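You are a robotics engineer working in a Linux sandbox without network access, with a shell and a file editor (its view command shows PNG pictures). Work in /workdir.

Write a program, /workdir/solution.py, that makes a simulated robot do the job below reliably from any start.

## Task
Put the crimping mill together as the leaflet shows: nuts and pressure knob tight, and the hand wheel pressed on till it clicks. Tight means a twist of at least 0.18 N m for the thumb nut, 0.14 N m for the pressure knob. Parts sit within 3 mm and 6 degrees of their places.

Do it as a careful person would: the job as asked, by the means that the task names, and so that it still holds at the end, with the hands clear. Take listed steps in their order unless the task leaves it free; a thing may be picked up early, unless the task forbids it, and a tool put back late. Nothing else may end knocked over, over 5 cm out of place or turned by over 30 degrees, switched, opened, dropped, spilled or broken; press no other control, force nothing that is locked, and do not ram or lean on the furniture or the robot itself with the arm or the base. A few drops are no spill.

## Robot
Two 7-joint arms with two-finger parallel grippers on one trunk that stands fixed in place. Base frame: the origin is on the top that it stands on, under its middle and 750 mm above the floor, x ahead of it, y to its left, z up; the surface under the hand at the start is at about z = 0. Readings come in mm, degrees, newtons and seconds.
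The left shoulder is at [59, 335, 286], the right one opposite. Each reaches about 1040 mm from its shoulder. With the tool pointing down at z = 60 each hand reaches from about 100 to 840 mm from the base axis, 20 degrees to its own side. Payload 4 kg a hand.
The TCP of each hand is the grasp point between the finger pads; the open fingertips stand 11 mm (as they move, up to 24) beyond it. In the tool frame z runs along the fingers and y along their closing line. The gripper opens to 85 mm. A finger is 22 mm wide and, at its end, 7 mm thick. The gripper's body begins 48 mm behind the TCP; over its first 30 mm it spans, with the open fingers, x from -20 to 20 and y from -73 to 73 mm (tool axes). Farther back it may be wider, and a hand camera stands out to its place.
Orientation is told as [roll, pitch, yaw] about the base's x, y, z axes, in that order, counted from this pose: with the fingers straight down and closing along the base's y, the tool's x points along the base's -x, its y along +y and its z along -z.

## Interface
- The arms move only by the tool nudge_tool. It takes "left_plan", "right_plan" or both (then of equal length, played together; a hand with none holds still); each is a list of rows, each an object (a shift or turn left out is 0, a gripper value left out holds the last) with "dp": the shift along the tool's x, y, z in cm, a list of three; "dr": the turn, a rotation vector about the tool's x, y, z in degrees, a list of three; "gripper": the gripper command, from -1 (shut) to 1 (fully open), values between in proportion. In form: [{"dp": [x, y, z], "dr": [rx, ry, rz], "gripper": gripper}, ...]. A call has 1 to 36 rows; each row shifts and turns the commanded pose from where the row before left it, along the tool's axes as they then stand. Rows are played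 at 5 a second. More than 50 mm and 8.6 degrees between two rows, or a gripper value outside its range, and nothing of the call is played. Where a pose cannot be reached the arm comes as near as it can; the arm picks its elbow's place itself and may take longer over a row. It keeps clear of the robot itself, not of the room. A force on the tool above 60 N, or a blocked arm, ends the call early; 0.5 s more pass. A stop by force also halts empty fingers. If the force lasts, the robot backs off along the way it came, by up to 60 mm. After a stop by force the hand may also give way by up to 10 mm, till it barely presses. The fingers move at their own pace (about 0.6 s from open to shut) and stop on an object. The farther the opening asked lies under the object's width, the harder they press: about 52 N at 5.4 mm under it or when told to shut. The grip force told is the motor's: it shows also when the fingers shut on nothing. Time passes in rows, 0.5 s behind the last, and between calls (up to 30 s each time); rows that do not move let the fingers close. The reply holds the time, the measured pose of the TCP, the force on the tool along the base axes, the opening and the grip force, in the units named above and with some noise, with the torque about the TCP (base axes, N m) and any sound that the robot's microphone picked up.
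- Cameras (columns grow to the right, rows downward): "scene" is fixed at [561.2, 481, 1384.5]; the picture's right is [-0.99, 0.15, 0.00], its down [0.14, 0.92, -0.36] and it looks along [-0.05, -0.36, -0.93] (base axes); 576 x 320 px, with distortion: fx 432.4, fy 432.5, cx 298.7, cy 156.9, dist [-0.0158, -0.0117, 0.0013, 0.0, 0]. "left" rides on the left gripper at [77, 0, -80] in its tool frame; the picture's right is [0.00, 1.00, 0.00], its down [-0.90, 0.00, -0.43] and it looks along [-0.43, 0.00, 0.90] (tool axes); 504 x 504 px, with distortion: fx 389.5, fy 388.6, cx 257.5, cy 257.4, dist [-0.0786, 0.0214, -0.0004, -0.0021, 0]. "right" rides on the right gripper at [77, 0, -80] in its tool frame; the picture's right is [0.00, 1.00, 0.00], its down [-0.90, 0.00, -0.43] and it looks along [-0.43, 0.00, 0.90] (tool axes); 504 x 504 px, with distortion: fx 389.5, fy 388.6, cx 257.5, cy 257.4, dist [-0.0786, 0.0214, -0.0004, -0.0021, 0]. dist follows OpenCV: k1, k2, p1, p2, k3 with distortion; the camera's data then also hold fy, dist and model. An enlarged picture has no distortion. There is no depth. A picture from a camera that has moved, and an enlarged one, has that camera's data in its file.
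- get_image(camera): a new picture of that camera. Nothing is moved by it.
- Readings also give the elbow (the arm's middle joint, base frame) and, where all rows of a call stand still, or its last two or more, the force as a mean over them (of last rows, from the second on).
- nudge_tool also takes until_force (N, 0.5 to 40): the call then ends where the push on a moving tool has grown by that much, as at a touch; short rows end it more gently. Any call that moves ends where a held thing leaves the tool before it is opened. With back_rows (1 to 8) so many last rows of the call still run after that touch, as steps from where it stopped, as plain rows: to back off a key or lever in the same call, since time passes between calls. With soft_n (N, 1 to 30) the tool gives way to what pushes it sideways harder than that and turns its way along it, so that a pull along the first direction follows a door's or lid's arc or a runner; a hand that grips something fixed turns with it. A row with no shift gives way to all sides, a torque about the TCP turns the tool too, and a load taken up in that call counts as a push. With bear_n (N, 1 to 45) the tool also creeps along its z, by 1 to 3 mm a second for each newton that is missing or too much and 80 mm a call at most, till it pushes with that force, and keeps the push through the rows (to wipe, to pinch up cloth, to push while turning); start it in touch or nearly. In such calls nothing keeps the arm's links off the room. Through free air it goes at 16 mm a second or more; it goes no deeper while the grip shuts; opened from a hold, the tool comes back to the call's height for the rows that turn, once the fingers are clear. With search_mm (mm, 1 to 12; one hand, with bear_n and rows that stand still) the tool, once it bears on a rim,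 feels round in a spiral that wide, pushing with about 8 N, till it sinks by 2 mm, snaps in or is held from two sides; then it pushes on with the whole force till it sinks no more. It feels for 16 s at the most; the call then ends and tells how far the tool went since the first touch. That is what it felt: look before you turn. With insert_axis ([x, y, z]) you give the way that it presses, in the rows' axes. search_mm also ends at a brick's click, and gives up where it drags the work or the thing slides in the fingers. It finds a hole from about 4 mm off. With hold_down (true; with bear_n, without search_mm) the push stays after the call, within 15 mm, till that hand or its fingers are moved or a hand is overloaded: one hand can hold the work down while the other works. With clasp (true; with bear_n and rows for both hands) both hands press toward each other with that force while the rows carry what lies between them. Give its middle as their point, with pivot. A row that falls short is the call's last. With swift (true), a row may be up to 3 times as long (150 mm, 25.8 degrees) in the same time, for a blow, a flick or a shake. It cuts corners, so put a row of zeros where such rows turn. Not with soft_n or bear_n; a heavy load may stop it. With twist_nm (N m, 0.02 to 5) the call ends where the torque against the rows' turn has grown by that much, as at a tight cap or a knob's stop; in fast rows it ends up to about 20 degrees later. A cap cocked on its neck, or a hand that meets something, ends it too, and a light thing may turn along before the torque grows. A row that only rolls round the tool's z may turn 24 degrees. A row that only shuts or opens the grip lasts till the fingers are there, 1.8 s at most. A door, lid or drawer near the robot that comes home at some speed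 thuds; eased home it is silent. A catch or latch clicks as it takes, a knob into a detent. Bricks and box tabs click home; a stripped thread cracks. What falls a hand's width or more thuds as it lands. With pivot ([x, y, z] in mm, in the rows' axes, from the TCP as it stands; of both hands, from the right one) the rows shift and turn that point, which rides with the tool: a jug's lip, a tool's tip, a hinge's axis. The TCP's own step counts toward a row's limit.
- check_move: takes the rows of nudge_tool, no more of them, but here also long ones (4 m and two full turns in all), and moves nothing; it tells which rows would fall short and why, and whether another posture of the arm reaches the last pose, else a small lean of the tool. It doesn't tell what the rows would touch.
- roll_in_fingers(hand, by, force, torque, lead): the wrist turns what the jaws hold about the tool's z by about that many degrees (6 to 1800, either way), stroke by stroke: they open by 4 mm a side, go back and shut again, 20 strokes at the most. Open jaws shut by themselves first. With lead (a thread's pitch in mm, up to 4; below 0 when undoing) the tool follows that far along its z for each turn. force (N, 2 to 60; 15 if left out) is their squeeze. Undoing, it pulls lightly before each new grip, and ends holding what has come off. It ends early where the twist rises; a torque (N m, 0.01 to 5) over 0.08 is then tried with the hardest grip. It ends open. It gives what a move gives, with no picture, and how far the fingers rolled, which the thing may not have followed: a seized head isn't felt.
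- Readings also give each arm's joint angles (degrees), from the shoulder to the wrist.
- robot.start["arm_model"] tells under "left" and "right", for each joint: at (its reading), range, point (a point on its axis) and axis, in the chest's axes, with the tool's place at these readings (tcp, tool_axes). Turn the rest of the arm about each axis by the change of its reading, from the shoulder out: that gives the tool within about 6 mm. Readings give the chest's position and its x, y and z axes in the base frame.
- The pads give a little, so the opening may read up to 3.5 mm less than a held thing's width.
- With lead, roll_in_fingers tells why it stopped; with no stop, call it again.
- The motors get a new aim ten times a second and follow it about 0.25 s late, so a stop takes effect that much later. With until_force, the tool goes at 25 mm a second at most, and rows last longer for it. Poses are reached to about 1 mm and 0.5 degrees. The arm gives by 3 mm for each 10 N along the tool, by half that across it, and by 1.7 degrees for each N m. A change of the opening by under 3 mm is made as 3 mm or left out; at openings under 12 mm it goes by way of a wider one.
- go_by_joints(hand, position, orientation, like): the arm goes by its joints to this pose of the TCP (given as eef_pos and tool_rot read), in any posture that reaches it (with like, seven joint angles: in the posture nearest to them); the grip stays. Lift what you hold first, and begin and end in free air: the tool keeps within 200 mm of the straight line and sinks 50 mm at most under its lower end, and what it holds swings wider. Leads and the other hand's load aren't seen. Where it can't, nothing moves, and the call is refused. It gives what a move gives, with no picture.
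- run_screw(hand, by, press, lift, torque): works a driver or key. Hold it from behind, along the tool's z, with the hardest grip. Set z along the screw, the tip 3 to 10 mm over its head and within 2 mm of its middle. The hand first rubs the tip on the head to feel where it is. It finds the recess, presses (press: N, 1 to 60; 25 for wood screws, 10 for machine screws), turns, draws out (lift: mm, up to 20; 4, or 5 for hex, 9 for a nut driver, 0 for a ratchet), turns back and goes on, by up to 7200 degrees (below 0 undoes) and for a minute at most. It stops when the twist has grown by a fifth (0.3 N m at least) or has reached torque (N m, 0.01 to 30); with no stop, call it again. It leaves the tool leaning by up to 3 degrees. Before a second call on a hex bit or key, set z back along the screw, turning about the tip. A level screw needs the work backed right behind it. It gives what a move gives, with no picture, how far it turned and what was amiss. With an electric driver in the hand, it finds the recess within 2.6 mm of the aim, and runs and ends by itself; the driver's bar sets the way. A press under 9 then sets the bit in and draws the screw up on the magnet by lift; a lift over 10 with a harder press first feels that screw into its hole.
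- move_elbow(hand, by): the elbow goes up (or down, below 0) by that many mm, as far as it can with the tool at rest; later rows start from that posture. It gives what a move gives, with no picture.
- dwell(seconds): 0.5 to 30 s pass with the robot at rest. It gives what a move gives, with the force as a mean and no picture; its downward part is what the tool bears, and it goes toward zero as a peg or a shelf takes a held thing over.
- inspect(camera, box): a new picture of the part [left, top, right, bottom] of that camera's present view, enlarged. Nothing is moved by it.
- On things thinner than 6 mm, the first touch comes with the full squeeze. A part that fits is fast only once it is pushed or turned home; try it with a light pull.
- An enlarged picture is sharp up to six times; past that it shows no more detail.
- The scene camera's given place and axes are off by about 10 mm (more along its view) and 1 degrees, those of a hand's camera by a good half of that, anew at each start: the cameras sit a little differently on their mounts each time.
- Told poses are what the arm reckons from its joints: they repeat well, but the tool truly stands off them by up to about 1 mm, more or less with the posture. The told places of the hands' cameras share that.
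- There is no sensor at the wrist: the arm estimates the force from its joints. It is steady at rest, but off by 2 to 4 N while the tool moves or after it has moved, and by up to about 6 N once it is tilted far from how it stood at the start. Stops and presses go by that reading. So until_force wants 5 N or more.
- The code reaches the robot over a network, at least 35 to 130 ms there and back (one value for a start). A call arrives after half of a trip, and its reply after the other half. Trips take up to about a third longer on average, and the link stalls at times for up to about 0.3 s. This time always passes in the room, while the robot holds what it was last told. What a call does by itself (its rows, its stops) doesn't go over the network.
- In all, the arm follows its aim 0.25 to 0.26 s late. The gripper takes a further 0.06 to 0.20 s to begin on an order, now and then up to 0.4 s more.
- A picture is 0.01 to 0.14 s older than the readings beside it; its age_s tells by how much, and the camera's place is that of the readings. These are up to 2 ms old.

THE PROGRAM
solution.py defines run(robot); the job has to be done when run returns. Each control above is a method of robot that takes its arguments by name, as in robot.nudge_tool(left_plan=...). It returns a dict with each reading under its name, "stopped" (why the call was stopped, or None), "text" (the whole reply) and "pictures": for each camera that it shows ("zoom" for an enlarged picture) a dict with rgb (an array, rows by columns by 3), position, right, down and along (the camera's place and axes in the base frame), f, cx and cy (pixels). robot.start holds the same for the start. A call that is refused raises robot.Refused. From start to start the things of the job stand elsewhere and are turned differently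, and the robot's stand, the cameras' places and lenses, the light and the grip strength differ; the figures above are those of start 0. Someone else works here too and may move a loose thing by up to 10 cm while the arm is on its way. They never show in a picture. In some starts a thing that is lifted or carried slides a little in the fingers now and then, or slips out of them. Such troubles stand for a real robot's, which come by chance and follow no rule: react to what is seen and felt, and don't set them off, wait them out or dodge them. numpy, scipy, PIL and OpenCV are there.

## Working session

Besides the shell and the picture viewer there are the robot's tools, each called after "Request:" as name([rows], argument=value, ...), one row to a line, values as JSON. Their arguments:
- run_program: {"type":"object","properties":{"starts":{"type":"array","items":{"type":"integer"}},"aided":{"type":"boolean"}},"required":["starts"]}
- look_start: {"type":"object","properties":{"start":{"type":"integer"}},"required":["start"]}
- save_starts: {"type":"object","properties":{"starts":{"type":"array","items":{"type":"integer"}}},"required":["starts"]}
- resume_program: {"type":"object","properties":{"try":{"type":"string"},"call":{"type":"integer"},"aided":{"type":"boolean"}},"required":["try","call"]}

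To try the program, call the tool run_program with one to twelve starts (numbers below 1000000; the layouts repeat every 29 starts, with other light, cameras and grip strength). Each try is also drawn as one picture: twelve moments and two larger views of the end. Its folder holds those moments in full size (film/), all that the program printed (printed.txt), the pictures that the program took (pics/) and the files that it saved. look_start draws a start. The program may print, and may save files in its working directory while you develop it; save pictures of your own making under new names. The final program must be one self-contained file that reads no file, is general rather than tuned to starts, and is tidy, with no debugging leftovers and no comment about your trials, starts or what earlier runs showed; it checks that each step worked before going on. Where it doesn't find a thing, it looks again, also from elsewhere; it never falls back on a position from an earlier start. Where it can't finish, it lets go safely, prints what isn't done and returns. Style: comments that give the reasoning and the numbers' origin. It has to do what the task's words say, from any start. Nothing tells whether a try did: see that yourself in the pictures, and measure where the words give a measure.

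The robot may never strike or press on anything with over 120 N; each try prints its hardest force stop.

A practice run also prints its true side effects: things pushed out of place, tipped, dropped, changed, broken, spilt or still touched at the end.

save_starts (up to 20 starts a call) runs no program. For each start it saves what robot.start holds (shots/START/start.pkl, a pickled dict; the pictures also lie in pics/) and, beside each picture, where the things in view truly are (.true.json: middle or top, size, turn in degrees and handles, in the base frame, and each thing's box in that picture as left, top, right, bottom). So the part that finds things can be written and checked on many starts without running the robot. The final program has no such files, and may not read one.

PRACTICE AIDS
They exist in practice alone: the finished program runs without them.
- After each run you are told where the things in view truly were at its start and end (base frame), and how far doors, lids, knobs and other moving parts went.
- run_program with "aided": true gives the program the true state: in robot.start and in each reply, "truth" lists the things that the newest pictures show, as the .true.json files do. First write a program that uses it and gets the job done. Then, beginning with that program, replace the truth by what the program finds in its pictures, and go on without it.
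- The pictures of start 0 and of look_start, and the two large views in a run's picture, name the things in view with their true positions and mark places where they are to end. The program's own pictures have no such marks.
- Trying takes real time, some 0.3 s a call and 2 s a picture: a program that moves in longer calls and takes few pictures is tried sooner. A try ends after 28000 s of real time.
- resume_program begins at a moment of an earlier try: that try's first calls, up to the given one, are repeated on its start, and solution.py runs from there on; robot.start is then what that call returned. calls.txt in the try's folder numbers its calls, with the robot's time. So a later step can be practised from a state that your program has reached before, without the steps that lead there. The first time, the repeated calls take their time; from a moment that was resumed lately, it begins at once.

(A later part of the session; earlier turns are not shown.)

```bash
cd /workdir/dev; cat m7_job.py m9_run.py
```

```text
# ---------------------------------------------------------------- the job
HOVER = 5.0     # mm before a part would engage, where it is lined up by sight
SEATED = 2.4    # mm within which a part has to be seen at its seat: the task's 3 less what sight may be off by
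EASY = 6.0      # a plan that costs more has a shallow grip or a joint near its end, so a way round is weighed too
DETOUR = 3.0    # what it costs to set a part down and take it afresh
ASTRIDE = 36    # mm between the fingers as they press on the wheel's face, which leaves each 4.8 mm of it
MISHAP = 1.5    # what it adds to a hand's or a grip's cost that it has gone wrong, so that another is tried


class Job(Room):
    def __init__(self, robot):
        super().__init__(robot)
        self.mishaps = []       # the hand and the tool's pose of each grip that went wrong with the part now due
        self.cranks = []        # the turns of the wheel that leave its crank out of the way of the fingers that press it on

    # -------- planning
    def free_seats(self, kind):
        taken = [thing.seat[:3, 3] for thing in self.fitted() if thing.kind is kind]
        return [seat for seat in kind.seats if all(np.linalg.norm(seat[:3, 3] - place) > 10 for place in taken)]

    def seat_targets(self, kind, frame):
        twins = self.cranks if kind is WHEEL else kind.twins
        return [(frame @ seat @ twin, seat @ twin) for seat in self.free_seats(kind) for twin in twins]

    def spot_targets(self, kind, relief):
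        """For each way that a part can rest, its poses at three roomy places, each as the list of its twins.

        These are sought between the things that stand on the table, since there it is sure to be.
        """
        feet = np.vstack([carry(thing.pose, thing.kind.shape.skin) for thing in (self.frame, self.leaflet, *self.trays)])
        free = np.zeros(Relief.SIZE, np.uint8)
        cv2.fillConvexPoly(free, cv2.convexHull(Relief.cells(feet[feet[:, 2] < 20])[:, ::-1].astype(np.int32)), 1)
        free &= relief.grown[0] < TRAY_FLOOR + 2.5
        room = cv2.distanceTransform(free, cv2.DIST_L2, 3)[::5, ::5]
        places = (5 * np.argwhere(room > kind.radius + 4) + Relief.CORNER).astype(float)
        from_frame = np.linalg.norm(places - self.frame.middle[:2], axis=1)
        worth = np.minimum(room[room > kind.radius + 4], kind.radius + 45) - from_frame / 8
        spots = []
        for place in places[np.argsort(-worth)]:
            if len(spots) < 3 and all(np.linalg.norm(place - spot) > 100 for spot in spots):
                spots.append(place)
        return [[[(shift(*spot, self.floor_at((*spot, 0))) @ turn(EZ, yaw) @ rest @ twin, None) for twin in kind.twins]
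                 for spot in spots for yaw in range(0, kind.period(rest), 30)] for rest in kind.rests]

    def grips(self, kind, pose, relief):
        return [(faces, grip, cost + self.distrust(pose @ grip)) for faces, grip, cost in grips_on(kind, pose, relief)]

    def distrust(self, tool):
        return MISHAP * sum(apart(tool, other)[1] < 25 for _, other in self.mishaps)

    def hand_costs(self, extra=0.0):
        return {hand: extra + MISHAP * sum(hand is other for other, _ in self.mishaps) for hand in self.hands}

    def direct_plan(self, kind, pose, grips, relief):
        hands = {hand: cost + np.linalg.norm(hand.pose[:2, 3] - pose[:2, 3]) / 600 for hand, cost in self.hand_costs().items()}
        return cheapest(plans_for(kind, pose, grips, self.seat_targets(kind, self.frame.pose), hands, relief))

    def sequel_cost(self, kind, pose, spots, relief):
        """What it costs to get a part on from a pose: to its seat, or else a better way up, which counts as not easy."""
        grips, hands = self.grips(kind, pose, relief), self.hand_costs(DETOUR + EASY)
        plan = self.direct_plan(kind, pose, grips, relief)
        if plan:
            return plan.cost
        for rest, alike in zip(kind.rests, spots):
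            better = kind.handicap(rest) < kind.handicap(pose) - 2
            plan = better and cheapest(plans_for(kind, pose, grips, sum(alike, []), hands, relief))
            if plan:
                return plan.cost + kind.handicap(rest)
        return None

    def plan(self, thing):
        """How to bring a part to its seat, or else to a place from where that is easier; None if there is no way."""
        kind, pose, relief = thing.kind, self.grounded(thing.kind, thing.pose), self.relief(thing)
        grips, hands = self.grips(kind, pose, relief), self.hand_costs(DETOUR)
        best = self.direct_plan(kind, pose, grips, relief)
        # What could roll away or topple is set down only if nothing else will do.
        if best and (best.cost < EASY + 4 * thing.set_down or kind.round_about is not None and kind is not NUT):
            return best
        spots, ways = self.spot_targets(kind, relief), []
        for rest, alike in zip(kind.rests, spots):
            plans = filter(None, (cheapest(plans_for(kind, pose, grips, twins, hands, relief)) for twins in alike))
            # Of the handicap, a third at the least has to be paid later, in the tool's tilt or in another detour.
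            ways += sorted(((plan.cost + kind.handicap(rest) / 3, plan) for plan in plans), key=lambda way: way[0])[:10]
        for bound, plan in sorted(ways, key=lambda way: way[0]):
            if best and bound > best.cost:
                break
            sequel, gain = self.sequel_cost(kind, plan.target, spots, relief), kind.handicap(pose) - kind.handicap(plan.target)
            # With no way on from there, the part must at least come to lie a better way up, or once lie more freely.
            if sequel is not None or gain > (2 if thing.set_down else -2):
                plan.cost += (35 + kind.handicap(plan.target) if sequel is None else sequel) + 12 * thing.set_down * (gain < 2)
                best = plan if not best or plan.cost < best.cost else best
        return best

    def holding_pose(self, holder, frame, other_arm):
        """Where a hand holds the mill down, on the yoke's far end, clear of the other arm's points: (cost, pose)."""
        poses = frame @ shift(-55, -15, YOKE_TOP + 3) @ pointing_down(12, 24) @ shift(0, 0, -finger_tip(0))
        along = poses[:, :3, :3].transpose(0, 2, 1) @ frame[:3, 0]
        gaps = np.array([np.linalg.norm(holder.links(pose)[:, None] - other_arm, axis=2).min() for pose in poses])
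        # Best with the camera and the lean away from the other hand, and the fingers' wide side along the yoke.
        costs = (holder.strain(poses) + beyond(-gaps, -240, -135) + 0.04 * tilt_of(poses) - 3 * along[:, 2]
                 + 0.5 * (1 + along[:, 0]) + beyond(np.abs(along[:, 1]), 0.2, 0.7))
        return costs.min(), poses[costs.argmin()]

    def pressing_plan(self, frame, wheel, relief):
        """How to press on the wheel at this pose: (cost, the hand that presses, its pose, the other hand's pose).

        Held by its rim, the wheel slides in the pads from about 30 N, and the click may take more. So the edges of
        both finger tips bear on its face, astride of the crank, and the hand leans out till its wrist can give 40 N.
        """
        face, way = upright(frame[:3, 1], EZ, carry(wheel, 6 * EX)), frame[:3, 0]
        tip = shift(11, 0, finger_tip(ASTRIDE)) @ FINGERS_DOWN
        poses = np.array([face @ turn(EX, aside) @ turn(EY, lean) @ tip @ half
                          for aside in range(-40, 41, 10) for lean in range(20, 61, 8) for half in HALF_TURN])
        lifts = np.array([relief.lift(carry(pose, hand_shape(ASTRIDE).skin), 2) for pose in poses])
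        crank = 15 * np.abs(poses[:, :3, 1] @ wheel[:3, 2]) + 4.6       # how far it reaches toward a finger
        common = beyond(lifts, -12, -4) + beyond(crank, 12, ASTRIDE / 2 - 1) + [self.distrust(pose) for pose in poses]
        options = []
        for hand, extra in self.hand_costs().items():
            costs = (common + extra + np.maximum(hand.strain(poses), hand.strain(shift(25 * way) @ poses))
                     + 20 * beyond(hand.torque(poses, 40 * way), 6, 15))
            for n in np.argsort(costs)[:6]:
                cost, holding = self.holding_pose(self.other(hand), frame, hand.links(poses[n]))
                options.append((costs[n] + cost, hand, poses[n], holding))
        return min(options, key=lambda option: option[0])

    def choose_front(self):
        """The frame is the same from both ends, so the wheel is given the end and the turns that are easiest to fit."""
        wheel, seat, options = self.find(WHEEL)[0], WHEEL.seats[0], []
        for frame in (self.frame.pose @ twin for twin in FRAME.twins):
            mill = [Thing(kind, frame @ seat) for kind in (YOKE, NUT, KNOB) for seat in kind.seats]
            relief = Relief([self.stand, self.leaflet, self.frame, *self.trays, *mill])
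            grips = grips_on(WHEEL, wheel.pose, relief)
            pressing = [self.pressing_plan(frame, frame @ seat @ twin, relief)[0] for twin in WHEEL.twins[:12]] * 2
            for twin, cost in zip(WHEEL.twins, pressing):
                target = frame @ seat @ twin, seat @ twin
                plan = cheapest(plans_for(WHEEL, wheel.pose, grips, [target], self.hand_costs(), relief))
                cranks = [twin for twin, other in zip(WHEEL.twins, pressing) if other <= cost + 1]
                options.append((cost + (plan.cost if plan else 2 * EASY + DETOUR), frame, cranks))
        _, frame, self.cranks = min(options, key=lambda option: option[0])
        self.move_frame(frame)

    # -------- taking
    def find(self, kind):
        if self.missing(kind):
            self.seek(kind)
        return self.loose(kind)

    def close_views(self, thing, plan):
        """Two close views of a part; with a plan, the second is from where the fingers will come down."""
        field = 2 * thing.kind.radius + 40
        if not plan:
            hand = self.hand_for(thing.middle)
            self.go_over(hand, thing.middle, 220)
            first = hand.look(thing.middle, field)
            self.go_over(hand, thing.middle, 220, unlike=first)
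            return [first, hand.look(thing.middle, field)]
        hand, relief, views = plan.hand, self.relief(), []
        self.make_way_for(hand)
        ready = shift(0, 0, 45) @ thing.pose @ plan.grip
        # With the tool 60 mm back the camera is right over the part, which gives 25 degrees between the two sights.
        sides = [shift(0, 0, 10) @ ready @ shift(x, y, 0) for x, y in ((-60, 0), (-30, 50), (-30, -50), (50, 0))]
        for pose in (next((pose for pose in sides if np.isfinite(hand.strain(pose))), ready), ready):
            hand.travel(shift(0, 0, max(0, relief.lift(carry(pose, hand.outline()), 12) + 12)) @ pose, relief)
            views.append(hand.look(thing.middle, field))
        return views

    def examine(self, thing, plan):
        """Takes a part's pose afresh, and returns the plan that suits it then, or None."""
        for _ in range(3):
            score, pose = read_part(self.close_views(thing, plan), thing.kind, thing.middle, self.floor_at(thing.middle),
                                    self.around(thing), [thing.pose])
            if score < SURE - 0.07:
                if not plan:    # what keeps the fingers off may hide it, too
                    return None
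                thing.lost = True
                raise Trouble(f"the {thing.kind.name} isn't seen where it lay")
            # Where sight and floor disagree, the higher one is believed, so that the finger tips touch nothing.
            thing.pose, looked = max(pose, self.grounded(thing.kind, pose), key=lambda pose: pose[2, 3]), plan and plan.hand
            plan = self.plan(thing)
            if (plan and plan.hand) is looked:
                return plan
        raise Trouble(f"no grip is found for the {thing.kind.name}")

    def drag_free(self, thing):
        """Drags a part that can't be gripped to where it has more room, with the shut fingers on its top."""
        relief, points = self.relief(thing), carry(thing.pose, thing.kind.shape.skin)
        tops = points[points[:, 2] > points[:, 2].max() - 1.5]
        places = np.vstack([tops.mean(0), tops[::len(tops) // 12 + 1]])
        tools = np.array([shift(place) @ pointing_down(15, 30) @ shift(0, 0, -finger_tip(0)) for place in places])
        awkward = 0.05 * tilt_of(tools) + np.linalg.norm(places - places[0], axis=1)[:, None] / thing.kind.radius
        tools, fingers = tools.reshape(-1, 4, 4), hand_shape(0).skin
        costs = np.array([hand.strain(tools) + awkward.ravel() + extra for hand, extra in self.hand_costs().items()])

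        def out_of_grasp(step):
            pose = shift(step) @ thing.pose
            grips = np.reshape([pose @ grip for _, grip, _ in grips_on(thing.kind, pose, relief)], (-1, 4, 4))
            return all(np.isinf(hand.strain(grips)).all() for hand in self.hands)

        for step in sorted(roomier_steps(points, relief, self.frame.middle), key=out_of_grasp):
            for h, n in zip(*np.unravel_index(np.argsort(costs, axis=None)[:np.isfinite(costs).sum()], costs.shape)):
                hand, tool = self.hands[h], tools[n]
                if all(relief.lift(carry(shift(share * step) @ tool, fingers), 2) < -1 for share in (0, 1, 0.5)):
                    self.make_way_for(hand)
                    self.mishaps.append((hand, tool))
                    hand.open_to(0)
                    hand.travel(shift(0, 0, 12) @ tool, self.relief())
                    thing.lost = not hand.glide(shift(0, 0, -6) @ tool, 3, until_force=6)
                    if not thing.lost:
                        hand.glide(shift(step) @ hand.aim, 3, bear_n=6)
                        hand.ease(EZ)
                        thing.pose = shift(step) @ thing.pose
                    hand.glide(shift(0, 0, 30) @ hand.aim, 10)
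                    self.lift_clear(hand)
                    return
        thing.lost = True
        raise Trouble(f"the {thing.kind.name} can be neither gripped nor dragged free")

    def way_up(self, thing, tool, opening):
        """Poses from the tool's at a part to one from where the opened hand is free to go any way."""
        out = way_out(thing.kind, thing.pose, tool, opening)
        out = tool if out is None else out
        lift = self.relief().lift(carry(out, hand_shape(round(opening)).skin), 4) + 10
        return [tool, out, raised(out, max(lift, 35))]

    def close_on(self, hand, thing, faces, grip):
        """Grips a part."""
        goal, out, above = self.way_up(thing, thing.pose @ grip, faces.width + APPROACH_SLACK)
        hand.open_to(faces.width + APPROACH_SLACK)
        hand.travel(above, self.relief())
        if hand.follow(steps_between(above, out, 5) + steps_between(out, goal, 5), until_force=8):
            if apart(hand.pose, goal)[0] > 3:
                hand.follow([out] * int(hand.pose[2, 3] < out[2, 3]) + steps_between(out, above, 20))
                raise Trouble(f"the fingers met something on their way down to the {thing.kind.name}")
< truncated lines 234-362 >
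...r closing line. Between them it may have slid, and toward the camera that hardly shows.
        between_pads = unit(np.cross(kind.way, (seat @ inverse(hand.load_pose))[:3, 1]))
        steps = between_pads, 0.9 * np.cross(between_pads, kind.way), 2.2 * between_pads
        for aside in [ORIGIN] * 2 + [side * step for step in steps for side in SIDES]:
            self.line_up(hand, seat)
            fingers = carry(self.tool_for(hand, seat, 0), finger_sweep(hand.faces.width, RELEASE_SLACK))
            drop = np.clip(self.relief().lift(fingers) + TIP_GAP, 0, kind.drop)
            before, goal = (self.tool_for(hand, shift(aside) @ seat, short) for short in (kind.entry + 2, drop))
            hand.follow([before] + steps_between(before, goal, 4), until_force=8)
            # A chamfer needs a push to centre the part. The frame slides from 16 N sideways.
            for push in (10, 14, 18) if kind.way[2] else (10,):
                if (hand.pose - goal)[:3, 3] @ way > 1.2 + 1.2 * kind.tight:
                    hand.glide(goal, 2, until_force=push)
            # A part that has slid in the fingers unseen is home a little sooner; sight tells once it is let go.
            short = (hand.pose - goal)[:3, 3] @ way
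            if short < max(3.0, 1.2 + 1.2 * kind.tight):
                return
            self.back_out(hand, seat)
        raise Trouble(f"the {kind.name} stops {short:.1f} mm short of its seat")

    def back_out(self, hand, seat):
        """Draws the load off its seat, too lightly to move the mill; returns why the robot stopped, or None."""
        kind, way = hand.load.kind, self.frame.pose[:3, :3] @ hand.load.kind.way
        out = (carry(hand.aim @ hand.load_pose, kind.middle) - carry(self.frame.pose @ seat, kind.middle)) @ way
        return hand.glide(shift(way * max(kind.entry + HOVER + 6 - out, 5)) @ hand.aim, 5, until_force=12)

    def seat_under(self, thing):
        """The free seat that a part lies in or right before, turned as the part is; None if there is none."""
        kind, targets = thing.kind, self.seat_targets(thing.kind, self.frame.pose)
        for target, seat in sorted(targets, key=lambda entry: apart(entry[0], thing.pose)[1]):
            off = (thing.middle - carry(target, kind.middle)) @ self.frame.pose[:3, :3]
            if -8 < off @ kind.way < kind.entry + 30 and np.linalg.norm(np.cross(off, kind.way)) < 10:
                return seat
        return None

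    def sight_seat(self, hand, thing, seat, allowed=SEATED):
        """Whether a part that was let go at its seat sits within the allowed mm of it; its pose is taken afresh."""
        kind, views = thing.kind, []
        for convincing in (0.8, 0.7, SURE):     # a fair match from one side alone may be that of a wrong pose
            if views:   # posts hide what lies between them, except from the outer side
                outward = unit(self.frame.pose[:3, :2] @ seat[:2, 3])
                self.go_over(hand, carry(self.frame.pose @ seat, kind.middle), 200, -0.8 * outward - EZ, views[-1])
            thing.pose, thing.lost = self.frame.pose @ seat, False
            views += [hand.look(), hand.look(thing.middle, 2 * kind.radius + 25)]
            if not self.sight_frame(views[-2:]):
                self.find_frame()
                views = [hand.look()]
            home, others = self.frame.pose @ seat, self.around(thing)
            starts = [self.frame.pose @ shift(kind.way * short) @ seat for short in np.arange(0, kind.entry + 4, 3)]
            starts += [home @ twin for twin in kind.twins[1:] if kind is WHEEL]     # its crank may have swung round
            starts += [home @ shift(3 * side * EX) for side in SIDES if kind.round_about == 0]      # a roller has end play
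            starts += [shift(0, 0, 3) @ home @ turn(axis, side * np.degrees(3 / kind.radius))       # caught at one end
                       for axis in (EX, EY) for side in SIDES if not kind.thread]
            fits = [fit_edges(kind.shape, start, views, 3, (0.7, 0.7, 1.5, 3, 3, 1.5), others) for start in starts]
            merits = np.array([merit(fit, kind, views, others, whole=False) * (fit.count > 40) for fit in fits])
            # From above a height shows only faintly, so of two that match about as well the lower one is believed.
            best = np.argmax(merits - 0.015 * np.array([min(apart(home, fit.pose)[0], 6) for fit in fits]))
            thing.pose, (distance, angle) = fits[best].pose, apart(home, fits[best].pose)
            if kind.round_about is not None:
                angle = angle_between(home[:3, kind.round_about], thing.pose[:3, kind.round_about])
            if merits[best] > convincing and distance < allowed and angle < 4:
                return True
        thing.lost = merits[best] < SURE - 0.07
        return False

    # -------- threads and the wheel
    def take_along_axis(self, thing, seat):
        """Grips a nut or knob that stands on its thread so that the wrist can turn it; returns the hand."""
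        home = self.frame.pose @ seat
        thing.pose = shift(0, 0, np.clip(thing.pose[2, 3] - home[2, 3], 0, thing.kind.tight)) @ home
        grips, hands = self.grips(thing.kind, thing.pose, self.relief(thing)), self.hand_costs()
        options = [(cost + extra + hand.strain(thing.pose @ grip) + np.linalg.norm(hand.pose[:3, 3] - thing.middle) / 400,
                    hand, faces, grip) for faces, grip, cost in grips for hand, extra in hands.items()
                   if hand.can_screw(thing.pose @ grip)]
        if not options:
            raise Trouble(f"no grip is found that can turn the {thing.kind.name}")
        _, hand, faces, grip = min(options, key=lambda option: option[0])
        self.mishaps.append((hand, thing.pose @ grip))      # if it comes to another round, this grip has gone wrong
        self.make_way_for(hand)
        hand.travel(shift(0, 0, 45) @ thing.pose @ grip, self.relief())
        before = self.frame.pose
        self.sight_frame([hand.look()])
        thing.pose = self.frame.pose @ inverse(before) @ thing.pose
        self.close_on(hand, thing, faces, grip)
        return hand

    def turn_down(self, hand, seat):
        """Turns the nut or knob in the fingers down its thread; returns whether the twist rose to what it is to get."""
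        kind, (pitch, twist) = hand.load.kind, hand.load.kind.thread
        place, lowest = hand.pose[:3, 3], self.tool_for(hand, seat, 0)[2, 3]
        # The first half turn is made in one grip and under a light push, so that the thread takes.
        hand.nudge([{}] * 4 + [{"dr": [0, 0, 20]}] * 8, bear_n=6, twist_nm=twist)
        for turns in np.arange(1.5, kind.tight / pitch + 4):
            stopped = self.link.call("roll_in_fingers", hand=hand.side, by=360, force=15, torque=twist, lead=pitch)["stopped"]
            hand.aim = hand.pose
            if stopped:
                return "rose to the torque" in stopped
            # Each stroke begins where the last one ended, so the tool creeps off the axis unless it is set back.
            hand.glide(upright(hand.aim[:3, 1], -EZ, (*place[:2], max(place[2] - turns * pitch, lowest))), 4, until_force=8)
        return False

    def screw_down(self, thing, seat):
        """Makes a nut or knob tight that stands on its thread. From here on it is never lifted: the mill would come too."""
        hand = next((hand for hand in self.hands if hand.load), None)
        if hand and (not hand.can_screw(hand.pose) or np.linalg.norm(hand.load_pose[:2, 3]) > 1.2):
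            self.let_go(hand)
        for _ in range(5):
            try:
                hand = hand if hand and hand.load else self.take_along_axis(thing, seat)
                try:
                    tight = self.turn_down(hand, seat)
                finally:
                    self.let_go(hand)
                if self.sight_seat(hand, thing, seat, 2.0) and tight:
                    return
            except Trouble as trouble:
                print(f"Trying again: {trouble}.")
            if thing.lost:
                raise Trouble(f"the {thing.kind.name} isn't seen on its thread")
        raise Impasse(f"the {thing.kind.name} doesn't come tight on its seat")

    def hold_down(self, holder, pose, force):
        """Sets the shut fingers on the yoke at this pose, and presses till they feel this force."""
        holder.open_to(6)
        holder.travel(shift(0, 0, 8) @ pose, self.relief())
        holder.glide(shift(0, 0, -6) @ pose, 3, until_force=6)
        for _ in range(12):     # the arm gives by about 0.6 mm for each N
            lacking = force - holder.reading("wrist_force")
            if np.linalg.norm(lacking) < 4 or holder.push(-lacking * min(0.5, 4 / np.linalg.norm(lacking)))["stopped"]:
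                break
        if holder.reading("wrist_force")[2] < force[2] / 2:
            raise Trouble("the mill can't be held down")

    def press_on(self, thing):
        """Presses the wheel till it clicks. The mill slides from 16 N, so the other hand holds it down and against that."""
        cost, hand, pose, holding = self.pressing_plan(self.frame.pose, thing.pose, self.relief(thing))
        if not np.isfinite(cost):
            raise Trouble("no way is found to press on the hand wheel")
        holder, way = self.other(hand), self.frame.pose[:3, 0]
        self.mishaps.append((hand, pose))       # if it comes to another round, this pose has gone wrong
        self.make_way_for(hand)
        hand.open_to(ASTRIDE)
        hand.travel(shift(25 * way) @ pose, self.relief())      # from here the fingers are clear of the crank's 16 mm
        try:
            # A stop at a touch takes the strain off both arms, so the wheel is touched before the mill is held down.
            hand.glide(shift(-4 * way) @ pose, 3, until_force=8)
            self.hold_down(holder, holding, 30 * EZ - 7 * way)
            touch = hand.pose
            for _ in range(14):     # each push adds 3 to 8 N; a push fit takes 45 at most
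                slipping = apart(hand.pose, touch)[0] > 5 or holder.reading("wrist_force")[2] < 12
                if self.link.clicked or slipping or hand.reading("wrist_force") @ way > 47 or hand.push(-4 * way)["stopped"]:
                    break
        finally:
            hand.ease(way)
            hand.glide(shift(25 * way) @ pose, 8)
            holder.ease(unit(30 * EZ - 7 * way))
            holder.glide(shift(0, 0, 50) @ holder.aim, 15)
            holder.go_home(self.relief())
            self.lift_clear(hand)
        if not self.link.clicked:
            raise Trouble("the hand wheel doesn't click")

    def crank_in_the_way(self, thing):
        return thing.kind is WHEEL and not self.link.clicked and np.isinf(
            self.pressing_plan(self.frame.pose, thing.pose, self.relief(thing))[0])

    # -------- the steps
    def found_at_seat(self, kind):
        """A part that was let go or slipped out over its seat may be in it, or stand on its thread: (thing, seat)."""
        for thing in self.loose(kind) + self.lost(kind)[-1:] * bool(self.missing(kind)):
            seat = self.seat_under(thing)
            if seat is not None:
                hand = self.hand_for(thing.middle)
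                self.go_over(hand, thing.middle, 200)
                if self.sight_seat(hand, thing, seat, SEATED + kind.tight * 1.8) and not self.crank_in_the_way(thing):
                    return thing, seat
        return None

    def bring(self, kind):
        """Brings a part into its seat: (thing, seat). On the way it may be set down, to be turned over or come nearer."""
        for _ in range(6):
            thing, plan = min(((thing, self.plan(thing)) for thing in self.find(kind)),
                              key=lambda entry: entry[1].cost if entry[1] else np.inf)
            attempt = plan and (plan.hand, thing.pose @ plan.grip)
            try:
                plan = self.examine(thing, plan)
                if not plan:
                    self.drag_free(thing)
                    continue
                attempt = plan.hand, thing.pose @ plan.grip
                self.take(thing, plan)
                if plan.seat is not None:
                    self.put_in(plan.hand, plan.seat)
                    return thing, plan.seat
                self.set_down(plan.hand, plan.target)
                thing.set_down += 1
            except Trouble:
                self.mishaps += [attempt] if attempt else []
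                raise
        raise Trouble(f"the {kind.name} doesn't come to lie so that it can be fitted")

    def put_in(self, hand, seat):
        thing = hand.load
        self.link.clicked = False
        self.insert(hand, seat)
        if not thing.kind.thread:
            self.let_go(hand)
            if not self.sight_seat(hand, thing, seat, SEATED + thing.kind.tight):
                raise Trouble(f"the {thing.kind.name} isn't seen in its seat")

    def fit(self, kind):
        thing, seat = self.found_at_seat(kind) or self.bring(kind)
        if kind.thread:
            self.screw_down(thing, seat)
        if kind is WHEEL and not self.link.clicked:
            self.press_on(thing)
        thing.seat, thing.pose, self.mishaps = seat, self.frame.pose @ seat, []

    def empty_hands(self):
        for hand in self.hands:
            hand.aim = hand.pose
            if hand.load:
                with contextlib.suppress(Trouble):
                    self.put_back(hand)
            if hand.load:
                self.let_go(hand)
            self.lift_clear(hand)

    def persist(self, step, *arguments):
        """Does a step; after a trouble the hands are emptied, the frame is looked for, and it is begun afresh."""
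        for attempt in range(9):
            try:
                if attempt:
                    self.empty_hands()
                    for hand in self.hands * (attempt > 1):     # a second trouble may come from an arm's posture
                        hand.go_home(self.relief())
                    self.find_frame()
                return step(*arguments)
            except Trouble as trouble:
                if isinstance(trouble, Impasse) or attempt == 8:
                    raise
                print(f"Trying again: {trouble}.")

    def assemble(self):
        self.persist(self.survey)
        self.persist(self.choose_front)
        for kind in PARTS:
            while self.free_seats(kind):
                self.persist(self.fit, kind)

    def withdraw(self):
        self.empty_hands()
        for hand in self.hands:
            hand.go_home(self.relief())


def run(robot):
    job = Job(robot)
    for step in (job.assemble, job.withdraw):
        try:
            step()
        except (Trouble, ArithmeticError, ValueError, cv2.error) as trouble:
            print(f"Stopped: {trouble}.")
    missing = [kind.name for kind in PARTS for _ in job.free_seats(kind)]
    print(f"Not fitted: {', '.join(missing)}." if missing else "The mill is put together.")
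```

```bash
cd /workdir/runs/035_start152; ls . pics | head -80; cut -c1-200 log.txt | head -80
```

```text
.:
calls.txt
film
film.png
log.txt
pics
printed.txt
s0012_frame.jpg
s0014_frame.jpg
s0016_frame.jpg
s0029_frame.jpg
s0038_frame.jpg
s0040_frame.jpg
s0042_frame.jpg
s0044_frame.jpg
s0046_frame.jpg
s0055_frame.jpg
s0057_frame.jpg
s0059_frame.jpg
s0061_frame.jpg
s0080_frame.jpg
s0089_frame.jpg
s0091_frame.jpg
s0093_frame.jpg
s0095_frame.jpg
s0097_frame.jpg
s0107_frame.jpg
s0109_frame.jpg
s0111_frame.jpg
s0113_frame.jpg
s0132_frame.jpg
s0141_frame.jpg
s0143_frame.jpg
s0145_frame.jpg
s0147_frame.jpg
s0149_frame.jpg
s0158_frame.jpg
s0160_frame.jpg
s0162_frame.jpg
s0164_frame.jpg
s0183_frame.jpg
s0192_frame.jpg
s0194_frame.jpg
s0196_frame.jpg
s0198_frame.jpg
s0200_frame.jpg
s0209_frame.jpg
s0211_frame.jpg
s0213_frame.jpg
s0215_frame.jpg
s0234_frame.jpg
s0244_frame.jpg
s0246_frame.jpg
s0248_frame.jpg
s0250_frame.jpg
s0252_frame.jpg
s0262_frame.jpg
s0264_frame.jpg
s0266_frame.jpg
s0268_frame.jpg
s0287_frame.jpg
s0296_frame.jpg
s0298_frame.jpg
s0300_frame.jpg
s0302_frame.jpg
s0304_frame.jpg
s0313_frame.jpg
s0315_frame.jpg
s0317_frame.jpg
s0319_frame.jpg
s0338_frame.jpg
s0347_frame.jpg
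s0349_frame.jpg
s0351_frame.jpg
s0353_frame.jpg
s0355_frame.jpg
s0364_frame.jpg
s0366_frame.jpg
s0368_frame.jpg
s0370_frame.jpg
      #1 t=7.9 real=6.0 nudge_ l n=36  p=[417.4, 574.5, 363.5] r=[-0.1, -0.1, -156.4] F=[-1.2, -1.0, -1.4] M=[0.27, -0.19, 0.06] w=85.2 g=0.1  j=[-53, 19, -27, 76, 8, 88, 3]
      #2 t=9.2 real=1.3 nudge_ l n=3  p=[420.2, 595.5, 365.4] r=[0.0, 0.0, -144.1] F=[-1.5, -0.9, -0.5] M=[0.21, -0.15, -0.04] w=85.2 g=0.1 
      #3 t=10.1 real=0.6 move_e l n=0 {'by': 300} p=[420.2, 595.5, 365.1] r=[0.0, 0.0, -144.1] F=[-1.6, -0.9, -0.4] M=[0.22, -0.16, -0.04] w=85.2 g=0.1 ['left hand out of reach, approached as far as t
      #4 t=18.0 real=5.4 nudge_ r n=36  p=[422.0, -530.0, 353.3] r=[0.0, 0.1, 174.9] F=[0.0, 1.3, -1.0] M=[-0.32, 0.07, -0.01] w=85.2 g=0.0  j=[-24, 14, 6, 82, -2, 84, 26]
      #5 t=19.8 real=1.7 nudge_ r n=6  p=[419.9, -594.7, 366.3] r=[0.0, 0.0, 143.7] F=[-0.6, 0.9, -0.1] M=[-0.16, -0.07, -0.3] w=85.2 g=0.0 
      #6 t=20.8 real=0.7 move_e r n=0 {'by': 300} p=[419.7, -594.8, 366.2] r=[0.0, 0.0, 143.8] F=[-0.6, 0.9, -0.2] M=[-0.17, -0.07, -0.31] w=85.2 g=0.0 ['right hand out of reach, approached as far as 
      #8 t=27.4 real=4.5 nudge_ l n=26  p=[141.0, 141.2, 310.2] r=[0.0, 29.9, -179.9] F=[-0.9, 1.0, -1.9] M=[-0.12, -0.22, -0.09] w=85.2 g=0.1  j=[-21, -65, -35, 123, -29, 83, -10]
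      #9 t=31.7 real=3.0 move_e l n=0 {'by': 300} p=[141.1, 141.4, 310.8] r=[0.1, 29.8, -179.8] F=[-1.0, -0.1, -0.9] M=[0.04, -0.06, -0.2] w=85.2 g=0.1 ['left hand out of reach, approached as far as t
   recognise frame 0.33 [186.22 121.43  -1.77]
      #11 t=33.7 real=1.2 nudge_ l n=3  p=[159.7, 105.9, 311.6] r=[0.1, 30.4, -179.8] F=[-1.8, -0.8, -1.3] M=[0.04, -0.19, -0.01] w=85.2 g=0.0 
   recognise frame 0.44 [220.89 142.43   0.2 ]
   frame False sup 0.40 n 755 moved [ 0.03  0.15 -0.01  0.01 -0.01 -0.01]
      #13 t=35.8 real=1.2 nudge_ l n=3  p=[141.0, 75.7, 311.3] r=[0.1, 30.4, -179.8] F=[-0.5, 1.3, -0.9] M=[-0.01, 0.02, -0.18] w=85.2 g=0.0 
   frame False sup 0.41 n 967 moved [-0.8   0.72 -0.57  1.73 -0.55  0.23]
   recognise frame 0.43 [222.07 141.22  -1.8 ]
   frame False sup 0.42 n 969 moved [ 0.34  0.05 -0.16 -0.    0.01 -0.  ]
      #15 t=40.1 real=2.7 nudge_ l n=13  p=[490.5, -0.1, 311.5] r=[-0.2, 30.3, 179.8] F=[-1.6, 0.2, -1.5] M=[-0.01, -0.06, -0.16] w=85.2 g=0.0  j=[31, 21, -26, 90, 40, 59, -73]
   frame True sup 0.00 n 0 moved [0. 0. 0. 0. 0. 0.]
      #17 t=46.8 real=5.1 nudge_ l n=29  p=[124.6, 141.6, 338.1] r=[-0.2, 0.2, -0.1] F=[0.0, -0.6, -1.1] M=[0.27, -0.02, 0.06] w=85.2 g=0.2  j=[29, -18, -27, 113, -8, 83, 126]
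      #19 t=53.5 real=4.4 nudge_ l n=29  p=[383.6, 141.2, 303.0] r=[-0.1, -15.0, -179.9] F=[-0.4, -0.4, 0.1] M=[0.18, -0.05, 0.01] w=85.2 g=0.0  j=[12, 21, -18, 84, -1, 89, -30]
      #21 t=59.1 real=3.8 nudge_ l n=24  p=[98.4, 153.0, 327.0] r=[-25.6, 16.5, 76.0] F=[-1.6, -0.1, -0.5] M=[-0.01, -0.11, -0.01] w=85.2 g=0.0  j=[50, -43, -24, 130, -3, 64, 29]
      #22 t=62.1 real=2.3 move_e l n=0 {'by': 300} p=[98.5, 153.1, 326.9] r=[-25.5, 16.5, 76.0] F=[-0.6, -0.3, -1.4] M=[0.01, -0.21, -0.12] w=85.2 g=0.0 ['left hand out of reach, approached as far as 
      #24 t=66.0 real=2.5 nudge_ l n=15  p=[161.1, 141.2, 347.1] r=[-0.2, 29.7, -179.8] F=[-2.2, 0.3, -1.0] M=[-0.1, -0.3, -0.15] w=85.2 g=0.1  j=[76, -16, -20, 118, 25, 81, -101]
!! Trying again: the left camera shows the frame in only 0 pictures.
      #26 t=69.6 real=2.2 nudge_ l n=1  p=[161.0, 141.3, 347.2] r=[-0.2, 29.7, -179.9] F=[-2.1, 0.3, -1.0] M=[-0.12, -0.28, -0.14] w=85.2 g=0.1 
      #27 t=70.4 real=0.6 nudge_ r n=1  p=[419.8, -594.8, 366.1] r=[0.0, 0.0, 143.8] F=[-0.2, 0.8, -0.6] M=[-0.14, 0.03, -0.36] w=85.2 g=0.0 
      #28 t=71.8 real=0.9 nudge_ l n=3  p=[161.7, 142.3, 312.0] r=[0.4, 30.3, 179.9] F=[-1.2, 0.2, -1.4] M=[0.16, -0.1, 0.14] w=85.2 g=0.0 
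   frame False sup 0.36 n 721 moved [ 4.59 -0.23  0.81  1.79 -0.57  0.4 ]
   recognise frame 0.39 [204.21 136.26 -14.85]
      #30 t=78.3 real=4.4 nudge_ l n=24  p=[421.6, 594.8, 365.1] r=[0.3, -0.1, -144.2] F=[-0.6, -0.7, -0.9] M=[0.26, -0.14, 0.02] w=85.2 g=0.1  j=[100, -44, 85, 75, 46, 104, -38]
      #31 t=85.1 real=5.1 go_by_ l n=0 {'position': [420.0, 595.0, 365.7], 'orientation': [0, 0, np.float64(-144.00000000021606)], 'like': [-36, 20, 0, 85, 0, 75, 0]} p=[419.9, 595.0, 365.8] r=[-0.2, 
      #32 t=86.0 real=0.9 move_e l n=0 {'by': 300} p=[419.8, 595.0, 365.6] r=[-0.2, 0.0, -143.8] F=[-0.9, -1.8, -2.3] M=[0.32, -0.29, -0.14] w=85.2 g=0.0 ['left hand out of reach, approached as far as
      #33 t=87.1 real=0.7 nudge_ r n=2  p=[419.7, -594.8, 366.1] r=[0.0, 0.0, 144.3] F=[-1.2, 0.2, -0.5] M=[-0.05, -0.21, -0.3] w=85.2 g=0.1 
      #34 t=88.0 real=0.6 move_e r n=0 {'by': 300} p=[419.7, -594.8, 366.1] r=[0.0, 0.0, 144.3] F=[-1.2, 0.2, -0.5] M=[-0.05, -0.22, -0.3] w=85.2 g=0.1 ['right hand out of reach, approached as far as 
      #36 t=94.4 real=4.1 nudge_ l n=26  p=[138.9, 142.6, 311.7] r=[-0.1, 30.0, 179.6] F=[-2.0, -0.9, -1.6] M=[0.16, -0.2, 0.01] w=85.2 g=0.2  j=[-4, -53, -44, 123, -18, 73, -33]
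      #37 t=98.2 real=2.9 move_e l n=0 {'by': 300} p=[139.2, 142.8, 311.7] r=[0.3, 30.1, 179.8] F=[-0.9, -0.5, -0.1] M=[0.09, 0.1, -0.19] w=85.2 g=0.0 ['left hand out of reach, approached as far as th
   frame False sup 0.33 n 855 moved [ 5.26  0.01  0.5   1.8  -0.52 -0.01]
   recognise frame 0.37 [217.53 145.96   3.24]
      #39 t=100.4 real=1.3 nudge_ l n=3  p=[159.4, 107.0, 311.1] r=[-0.3, 30.0, 179.8] F=[-0.3, -0.2, -0.6] M=[-0.05, 0.02, -0.12] w=85.2 g=0.1 
   frame False sup 0.37 n 753 moved [-0.05 -0.08  0.09  1.78 -0.56  0.42]
   recognise frame 0.40 [218.06 146.34   6.51]
      #41 t=102.3 real=1.2 nudge_ l n=3  p=[141.0, 69.6, 311.2] r=[-0.3, 30.0, 179.8] F=[-0.6, 0.2, -0.2] M=[-0.04, 0.11, -0.06] w=85.2 g=0.0 
   frame False sup 0.36 n 997 moved [-2.32 -0.35 -0.32  1.77 -0.57  0.21]
   recognise frame 0.27 [193.37 115.86   6.66]
      #43 t=106.5 real=2.6 nudge_ l n=13  p=[491.6, 1.7, 310.7] r=[0.0, 30.1, -179.9] F=[-0.8, -0.1, -0.2] M=[-0.02, -0.05, -0.1] w=85.2 g=0.1  j=[38, 20, -16, 91, 35, 56, -69]
   frame True sup 0.00 n 0 moved [0. 0. 0. 0. 0. 0.]
      #45 t=110.0 real=2.3 nudge_ l n=13  p=[160.7, 142.2, 312.9] r=[0.1, 29.8, -179.8] F=[-0.7, 0.7, -1.1] M=[0.02, -0.04, -0.1] w=85.2 g=0.2  j=[57, -17, -34, 124, 22, 72, -98]
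   frame False sup 0.41 n 716 moved [ 4.71 -0.16  0.45  1.81 -0.56 -0.24]
   recognise frame 0.36 [204.27 136.4  -14.09]
      #47 t=116.2 real=4.1 nudge_ l n=23  p=[419.6, 593.9, 366.4] r=[-0.1, 0.0, -144.1] F=[-0.6, 0.0, -1.5] M=[-0.06, -0.09, -0.04] w=85.2 g=0.1  j=[100, -33, 103, 75, 33, 96, -27]
      #48 t=123.0 real=4.9 go_by_ l n=0 {'position': [420.0, 595.0, 365.7], 'orientation': [0, 0, np.float64(-144.00000000021606)], 'like': [-36, 20, 0, 85, 0, 75, 0]} p=[419.7, 594.7, 365.7] r=[-0.1,
      #49 t=123.9 real=0.8 move_e l n=0 {'by': 300} p=[419.7, 594.6, 366.0] r=[-0.1, 0.2, -144.1] F=[-1.7, -0.6, 1.0] M=[0.27, -0.21, 0.09] w=85.2 g=0.0 ['left hand out of reach, approached as far as 
      #50 t=125.0 real=0.7 nudge_ r n=2  p=[420.6, -595.8, 365.0] r=[0.0, 0.0, 143.8] F=[-1.2, 0.1, 0.1] M=[0.1, -0.23, -0.19] w=85.2 g=0.1 
      #51 t=126.0 real=0.6 move_e r n=0 {'by': 300} p=[420.6, -595.8, 365.1] r=[0.0, 0.0, 143.8] F=[-1.3, 0.0, 0.1] M=[0.11, -0.24, -0.18] w=85.2 g=0.1 ['right hand out of reach, approached as far as 
      #53 t=132.3 real=4.2 nudge_ l n=26  p=[141.1, 142.0, 312.9] r=[0.0, 29.9, -179.8] F=[-0.5, -0.3, -0.3] M=[0.0, 0.19, -0.16] w=85.2 g=0.0  j=[-4, -52, -44, 123, -18, 73, -34]
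      #54 t=136.8 real=2.9 move_e l n=0 {'by': 300} p=[141.2, 142.4, 312.8] r=[0.0, 29.8, -179.7] F=[-0.4, 0.1, -0.9] M=[-0.07, 0.01, -0.04] w=85.2 g=0.1 ['left hand out of reach, approached as far as
   frame False sup 0.31 n 850 moved [ 4.26  0.34  0.52  1.78 -0.56  0.07]
   recognise frame 0.35 [217.51 145.36   1.23]
      #56 t=138.9 real=1.3 nudge_ l n=3  p=[159.5, 106.2, 311.6] r=[0.1, 30.3, 179.7] F=[-1.1, 0.5, -1.8] M=[-0.17, -0.19, -0.09] w=85.2 g=0.0 
   frame False sup 0.38 n 754 moved [ 0.24  0.26  0.33  1.8  -0.55 -0.25]
   recognise frame 0.37 [217.42 146.11   3.91]
      #58 t=140.8 real=1.2 nudge_ l n=3  p=[140.1, 75.4, 311.2] r=[0.1, 30.3, 179.7] F=[-0.3, 0.1, 0.2] M=[0.0, 0.26, 0.05] w=85.2 g=0.1 
   frame False sup 0.42 n 967 moved [-0.69  0.66 -0.21  1.76 -0.54 -0.06]
   recognise frame 0.41 [221.33 141.52   0.77]
   frame False sup 0.41 n 967 moved [ 0.24  0.42 -0.42 -0.03  0.01  0.13]
      #60 t=145.1 real=2.7 nudge_ l n=13  p=[491.1, -0.3, 310.9] r=[0.1, 29.8, -179.8] F=[-0.8, 1.0, -1.7] M=[-0.25, -0.19, -0.15] w=85.2 g=0.0  j=[55, 19, 7, 91, 25, 53, -61]
   frame True sup 0.00 n 0 moved [0. 0. 0. 0. 0. 0.]
      #62 t=151.8 real=4.6 nudge_ l n=29  p=[124.5, 141.6, 337.8] r=[-0.3, -0.1, 0.1] F=[-0.7, -1.1, -1.4] M=[0.21, -0.22, 0.07] w=85.2 g=0.1  j=[63, -16, -5, 114, -1, 82, 112]
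      #64 t=158.4 real=4.1 nudge_ l n=29  p=[384.4, 141.6, 303.0] r=[0.0, -15.2, 179.8] F=[-1.7, -1.8, -1.0] M=[0.16, -0.28, 0.01] w=85.2 g=0.1  j=[37, 20, 17, 85, -11, 90, -18]
      #66 t=164.1 real=3.6 nudge_ l n=24  p=[99.3, 152.9, 326.4] r=[-25.3, 16.6, 76.2] F=[-2.4, 0.6, -0.7] M=[-0.13, -0.18, 0.05] w=85.2 g=0.0  j=[79, -36, -20, 130, 13, 66, -1]
      #67 t=165.7 real=1.0 move_e l n=0 {'by': 300} p=[99.3, 153.0, 326.4] r=[-25.2, 16.7, 76.3] F=[-0.8, 0.7, -1.3] M=[-0.26, -0.12, -0.03] w=85.2 g=0.1 ['left hand out of reach, approached as far as
      #69 t=169.6 real=2.4 nudge_ l n=15  p=[160.7, 141.4, 347.5] r=[-0.2, 30.0, 179.7] F=[-1.2, -0.8, -0.6] M=[0.02, -0.14, -0.12] w=85.2 g=0.0  j=[59, -18, -31, 118, 21, 78, -94]
!! Trying again: the left camera shows the frame in only 0 pictures.
      #71 t=172.9 real=1.9 nudge_ l n=1  p=[160.6, 141.4, 347.6] r=[-0.1, 30.0, 179.6] F=[-1.3, -0.8, -0.7] M=[0.02, -0.18, -0.11] w=85.2 g=0.0 
      #72 t=173.7 real=0.6 nudge_ r n=1  p=[420.6, -595.8, 365.0] r=[0.0, 0.0, 143.8] F=[-1.4, 0.2, -0.2] M=[0.12, -0.22, -0.13] w=85.2 g=0.1 
      #73 t=178.9 real=3.3 nudge_ l n=22  p=[418.6, 596.0, 365.4] r=[0.2, 0.0, -143.8] F=[-0.1, -1.8, -1.1] M=[0.18, -0.04, -0.04] w=85.2 g=0.1  j=[99, -35, 99, 75, 35, 97, -29]
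      #74 t=185.6 real=4.6 go_by_ l n=0 {'position': [420.0, 595.0, 365.7], 'orientation': [0, 0, np.float64(-144.00000000021606)], 'like': [-36, 20, 0, 85, 0, 75, 0]} p=[419.5, 594.8, 365.5] r=[0.0, 
      #75 t=186.5 real=0.6 move_e l n=0 {'by': 300} p=[419.5, 594.6, 365.8] r=[0.0, 0.1, -143.9] F=[-0.7, -0.9, -1.1] M=[0.16, -0.15, -0.1] w=85.2 g=0.0 ['left hand out of reach, approached as far as 
      #76 t=187.7 real=0.7 nudge_ r n=2  p=[419.5, -594.8, 365.9] r=[0.0, 0.0, 143.8] F=[-1.0, 0.3, -0.8] M=[0.11, -0.16, -0.12] w=85.2 g=0.0 
      #77 t=188.6 real=0.6 move_e r n=0 {'by': 300} p=[419.5, -594.8, 365.9] r=[0.0, 0.0, 143.8] F=[-1.0, 0.3, -0.8] M=[0.1, -0.17, -0.12] w=85.2 g=0.1 ['right hand out of reach, approached as far as 
```

```bash
cd /workdir/dev; sed -n 232,365p m7_job.py
```

```text
                hand.follow([out] * int(hand.pose[2, 3] < out[2, 3]) + steps_between(out, above, 20))
                raise Trouble(f"the fingers met something on their way down to the {thing.kind.name}")
            hand.glide(shift(0, 0, TIP_GAP) @ hand.aim)
        hand.open_to(0)
        width = hand.opening
        if not max(faces.width - 4.5, 1) < width < faces.width + 2:
            hand.open_to(max(width, faces.width) + APPROACH_SLACK)
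            hand.follow([out] + steps_between(out, above, 20))
            raise Trouble(f"the fingers shut to {width:.1f} mm on the {thing.kind.name}, which is {faces.width} mm wide")
        # The pads centre the part and square it with themselves.
        held = inverse(hand.pose) @ thing.pose
        axes = held @ faces.axes
        held = turned_about(held, swing(axes[:3, 1], np.sign(axes[1, 1]) * EY), axes[:3, 3])
        hand.load, hand.faces = thing, faces
        hand.taken = hand.load_pose = shift(0, -axes[1, 3], 0) @ held

    def take(self, thing, plan):
        """Grips a part and lifts it; one that was left in its seat is drawn out the way that it went in."""
        hand, seat = plan.hand, self.seat_under(thing)
        self.close_on(hand, thing, plan.faces, plan.grip)
        if seat is None:
            hand.glide(raised(hand.aim, 40), 8)
        elif self.back_out(hand, seat):
            self.let_go(hand)
            raise Trouble(f"the {thing.kind.name} doesn't come free of the mill")

    def match_load(self, hand):
        """New views of the part in the fingers, its Fit in the tool's axes, and whether that means that it has slid."""
        thing, shape = hand.load, hand.load.kind.shape
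        views = [hand.look(carry(hand.pose @ hand.load_pose, shape.middle), 2 * shape.radius + 25), hand.look()]
        tool, pads = views[0].tool, inverse(hand.taken)
        pads[:3, 3] = hand.faces.axes[:3, 3]
        others, expected = self.around(thing, tool @ hand.load_pose), tool @ hand.taken
        # The pads leave it free only to slide and turn between them, and it does so only now and then.
        firm = information_about(pads, (0.4, 0.3, 0.6, 0.5, 1.0, 0.5))
        free = information_about(pads, (4.0, 0.3, 5.0, 0.5, 10.0, 0.5))
        best = fit_edges(shape, tool @ hand.load_pose, views, 3, firm, others, expected)
        slides = [*itertools.product((0,), (0, 3, 6), (0, -8, 8, -18, 18)), *itertools.product((-6, -3, 3, 6), (0, 4), (0,))]
        starts = [shift(aside * np.cross(rising(tool), tool[:3, 1]) - down * rising(tool)) @ expected @ pads @ turn(EY, angle)
                  @ inverse(pads) for aside, down, angle in slides[:None if best.support < 0.85 else 1]]
        other = max((fit_edges(shape, start, views, 3, free, others, expected) for start in starts), key=lambda fit: fit.support)
        slid = other.support > max(best.support + 0.08, 0.45)
        best = other if slid else best
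        return views, Fit(inverse(tool) @ best.pose, best.support), slid

    def sight_load(self, hand):
        """Takes afresh how the part sits in the fingers. Returns the views, or None if they don't show the part."""
        views, fit, slid = self.match_load(hand)
        if slid or fit.support < 0.4:
            # Edges behind the part can pass for its own, so it is matched once more against another background.
            here = hand.aim
            hand.glide(shift(0, 0, 14) @ here, 7)
            views, fit, slid = self.match_load(hand)
            hand.glide(here, 7)
        if fit.support < 0.4:
            return None
        hand.load_pose, hand.taken = fit.pose, fit.pose if slid else hand.taken
        return views

    # -------- letting go
    def lift_clear(self, hand):
        """Rises till the fingers have room to open fully."""
        lift = self.relief().lift(carry(hand.aim, hand_shape(85).skin), 4) + 10
        if lift > 0:
            hand.glide(shift(0, 0, max(lift, 30)) @ hand.aim, 10)
        hand.open_to(85)

    def let_go(self, hand):
        thing, hand.load = hand.load, None
        thing.pose = hand.pose @ hand.load_pose
        opening = max(hand.opening, hand.faces.width + RELEASE_SLACK)
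        hand.open_to(opening)
        here, out, above = self.way_up(thing, hand.aim, opening)
        hand.follow(steps_between(here, out, 10) + steps_between(out, above, 10))
        self.lift_clear(hand)

    def set_down(self, hand, target):
        hand.travel(shift(0, 0, 25) @ target @ inverse(hand.load_pose), self.relief())
        self.sight_load(hand)
        goal = target @ inverse(hand.load_pose)
        hand.follow(steps_between(hand.aim, shift(0, 0, 15) @ goal, 8) + steps_between(
            shift(0, 0, 15) @ goal, shift(0, 0, -2) @ goal, 3), until_force=6)
        self.let_go(hand)

    def put_back(self, hand):
        """Sets the load down where it was taken, or at a free place if that was on the frame."""
        thing = hand.load
        targets = [thing.pose]
        if np.linalg.norm(thing.middle - self.frame.middle) < FRAME.radius:
            spots = sum(self.spot_targets(thing.kind, self.relief()), [])
            targets = [pose for twins in spots for pose, _ in twins] or targets
        tools = np.array(targets) @ inverse(hand.load_pose)
        self.set_down(hand, targets[np.argmin(hand.strain(tools) + 0.1 * tilt_of(tools))])

    # -------- seating
    def tool_for(self, hand, seat, short):
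        """The tool's pose that holds its load so many mm short of the seat."""
        return self.frame.pose @ shift(hand.load.kind.way * short) @ seat @ inverse(hand.load_pose)

    def line_up(self, hand, seat):
        """Brings the load before its seat and corrects by sight, with the load and the frame in the same pictures."""
        kind, near = hand.load.kind, False
        # The frame may have been moved, so it is looked at before the load goes down beside its posts.
        hover = self.tool_for(hand, seat, kind.entry + HOVER + 6)
        rise = STUD_TOP + 10 - carry(hover, hand.outline())[:, 2].min()
        if rise > 25 and apart(hand.pose, hover)[0] > 20 and np.isfinite(hand.strain(shift(0, 0, rise) @ hover)):
            hand.travel(shift(0, 0, rise) @ hover, self.relief())
            if not self.sight_frame([hand.look()]):
                self.find_frame()
        for _ in range(6):
            if not near:
                hand.travel(self.tool_for(hand, seat, kind.entry + HOVER + 6), self.relief())
            views = self.sight_load(hand)
            if not views:
                raise Trouble(f"the {kind.name} isn't seen in the fingers as it was taken")
            near = self.sight_frame(views)
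            if not near:
                self.find_frame()
                continue
            goal = self.tool_for(hand, seat, kind.entry + HOVER)
            distance, angle = apart(hand.pose, goal)
            if distance < 1.2 and angle < 1:
                return
            hand.glide(goal, 8)
        if not near:
            raise Trouble(f"the frame isn't seen beside the {kind.name}")

    def insert(self, hand, seat):
        """Brings the load as far into its seat as it goes freely. Where it catches, it is tried a little aside."""
        kind, way = hand.load.kind, self.frame.pose[:3, :3] @ hand.load.kind.way
        # The pads fix it along their closing line. Between them it may have slid, and toward the camera that hardly shows.
        between_pads = unit(np.cross(kind.way, (seat @ inverse(hand.load_pose))[:3, 1]))
        steps = between_pads, 0.9 * np.cross(between_pads, kind.way), 2.2 * between_pads
        for aside in [ORIGIN] * 2 + [side * step for step in steps for side in SIDES]:
```

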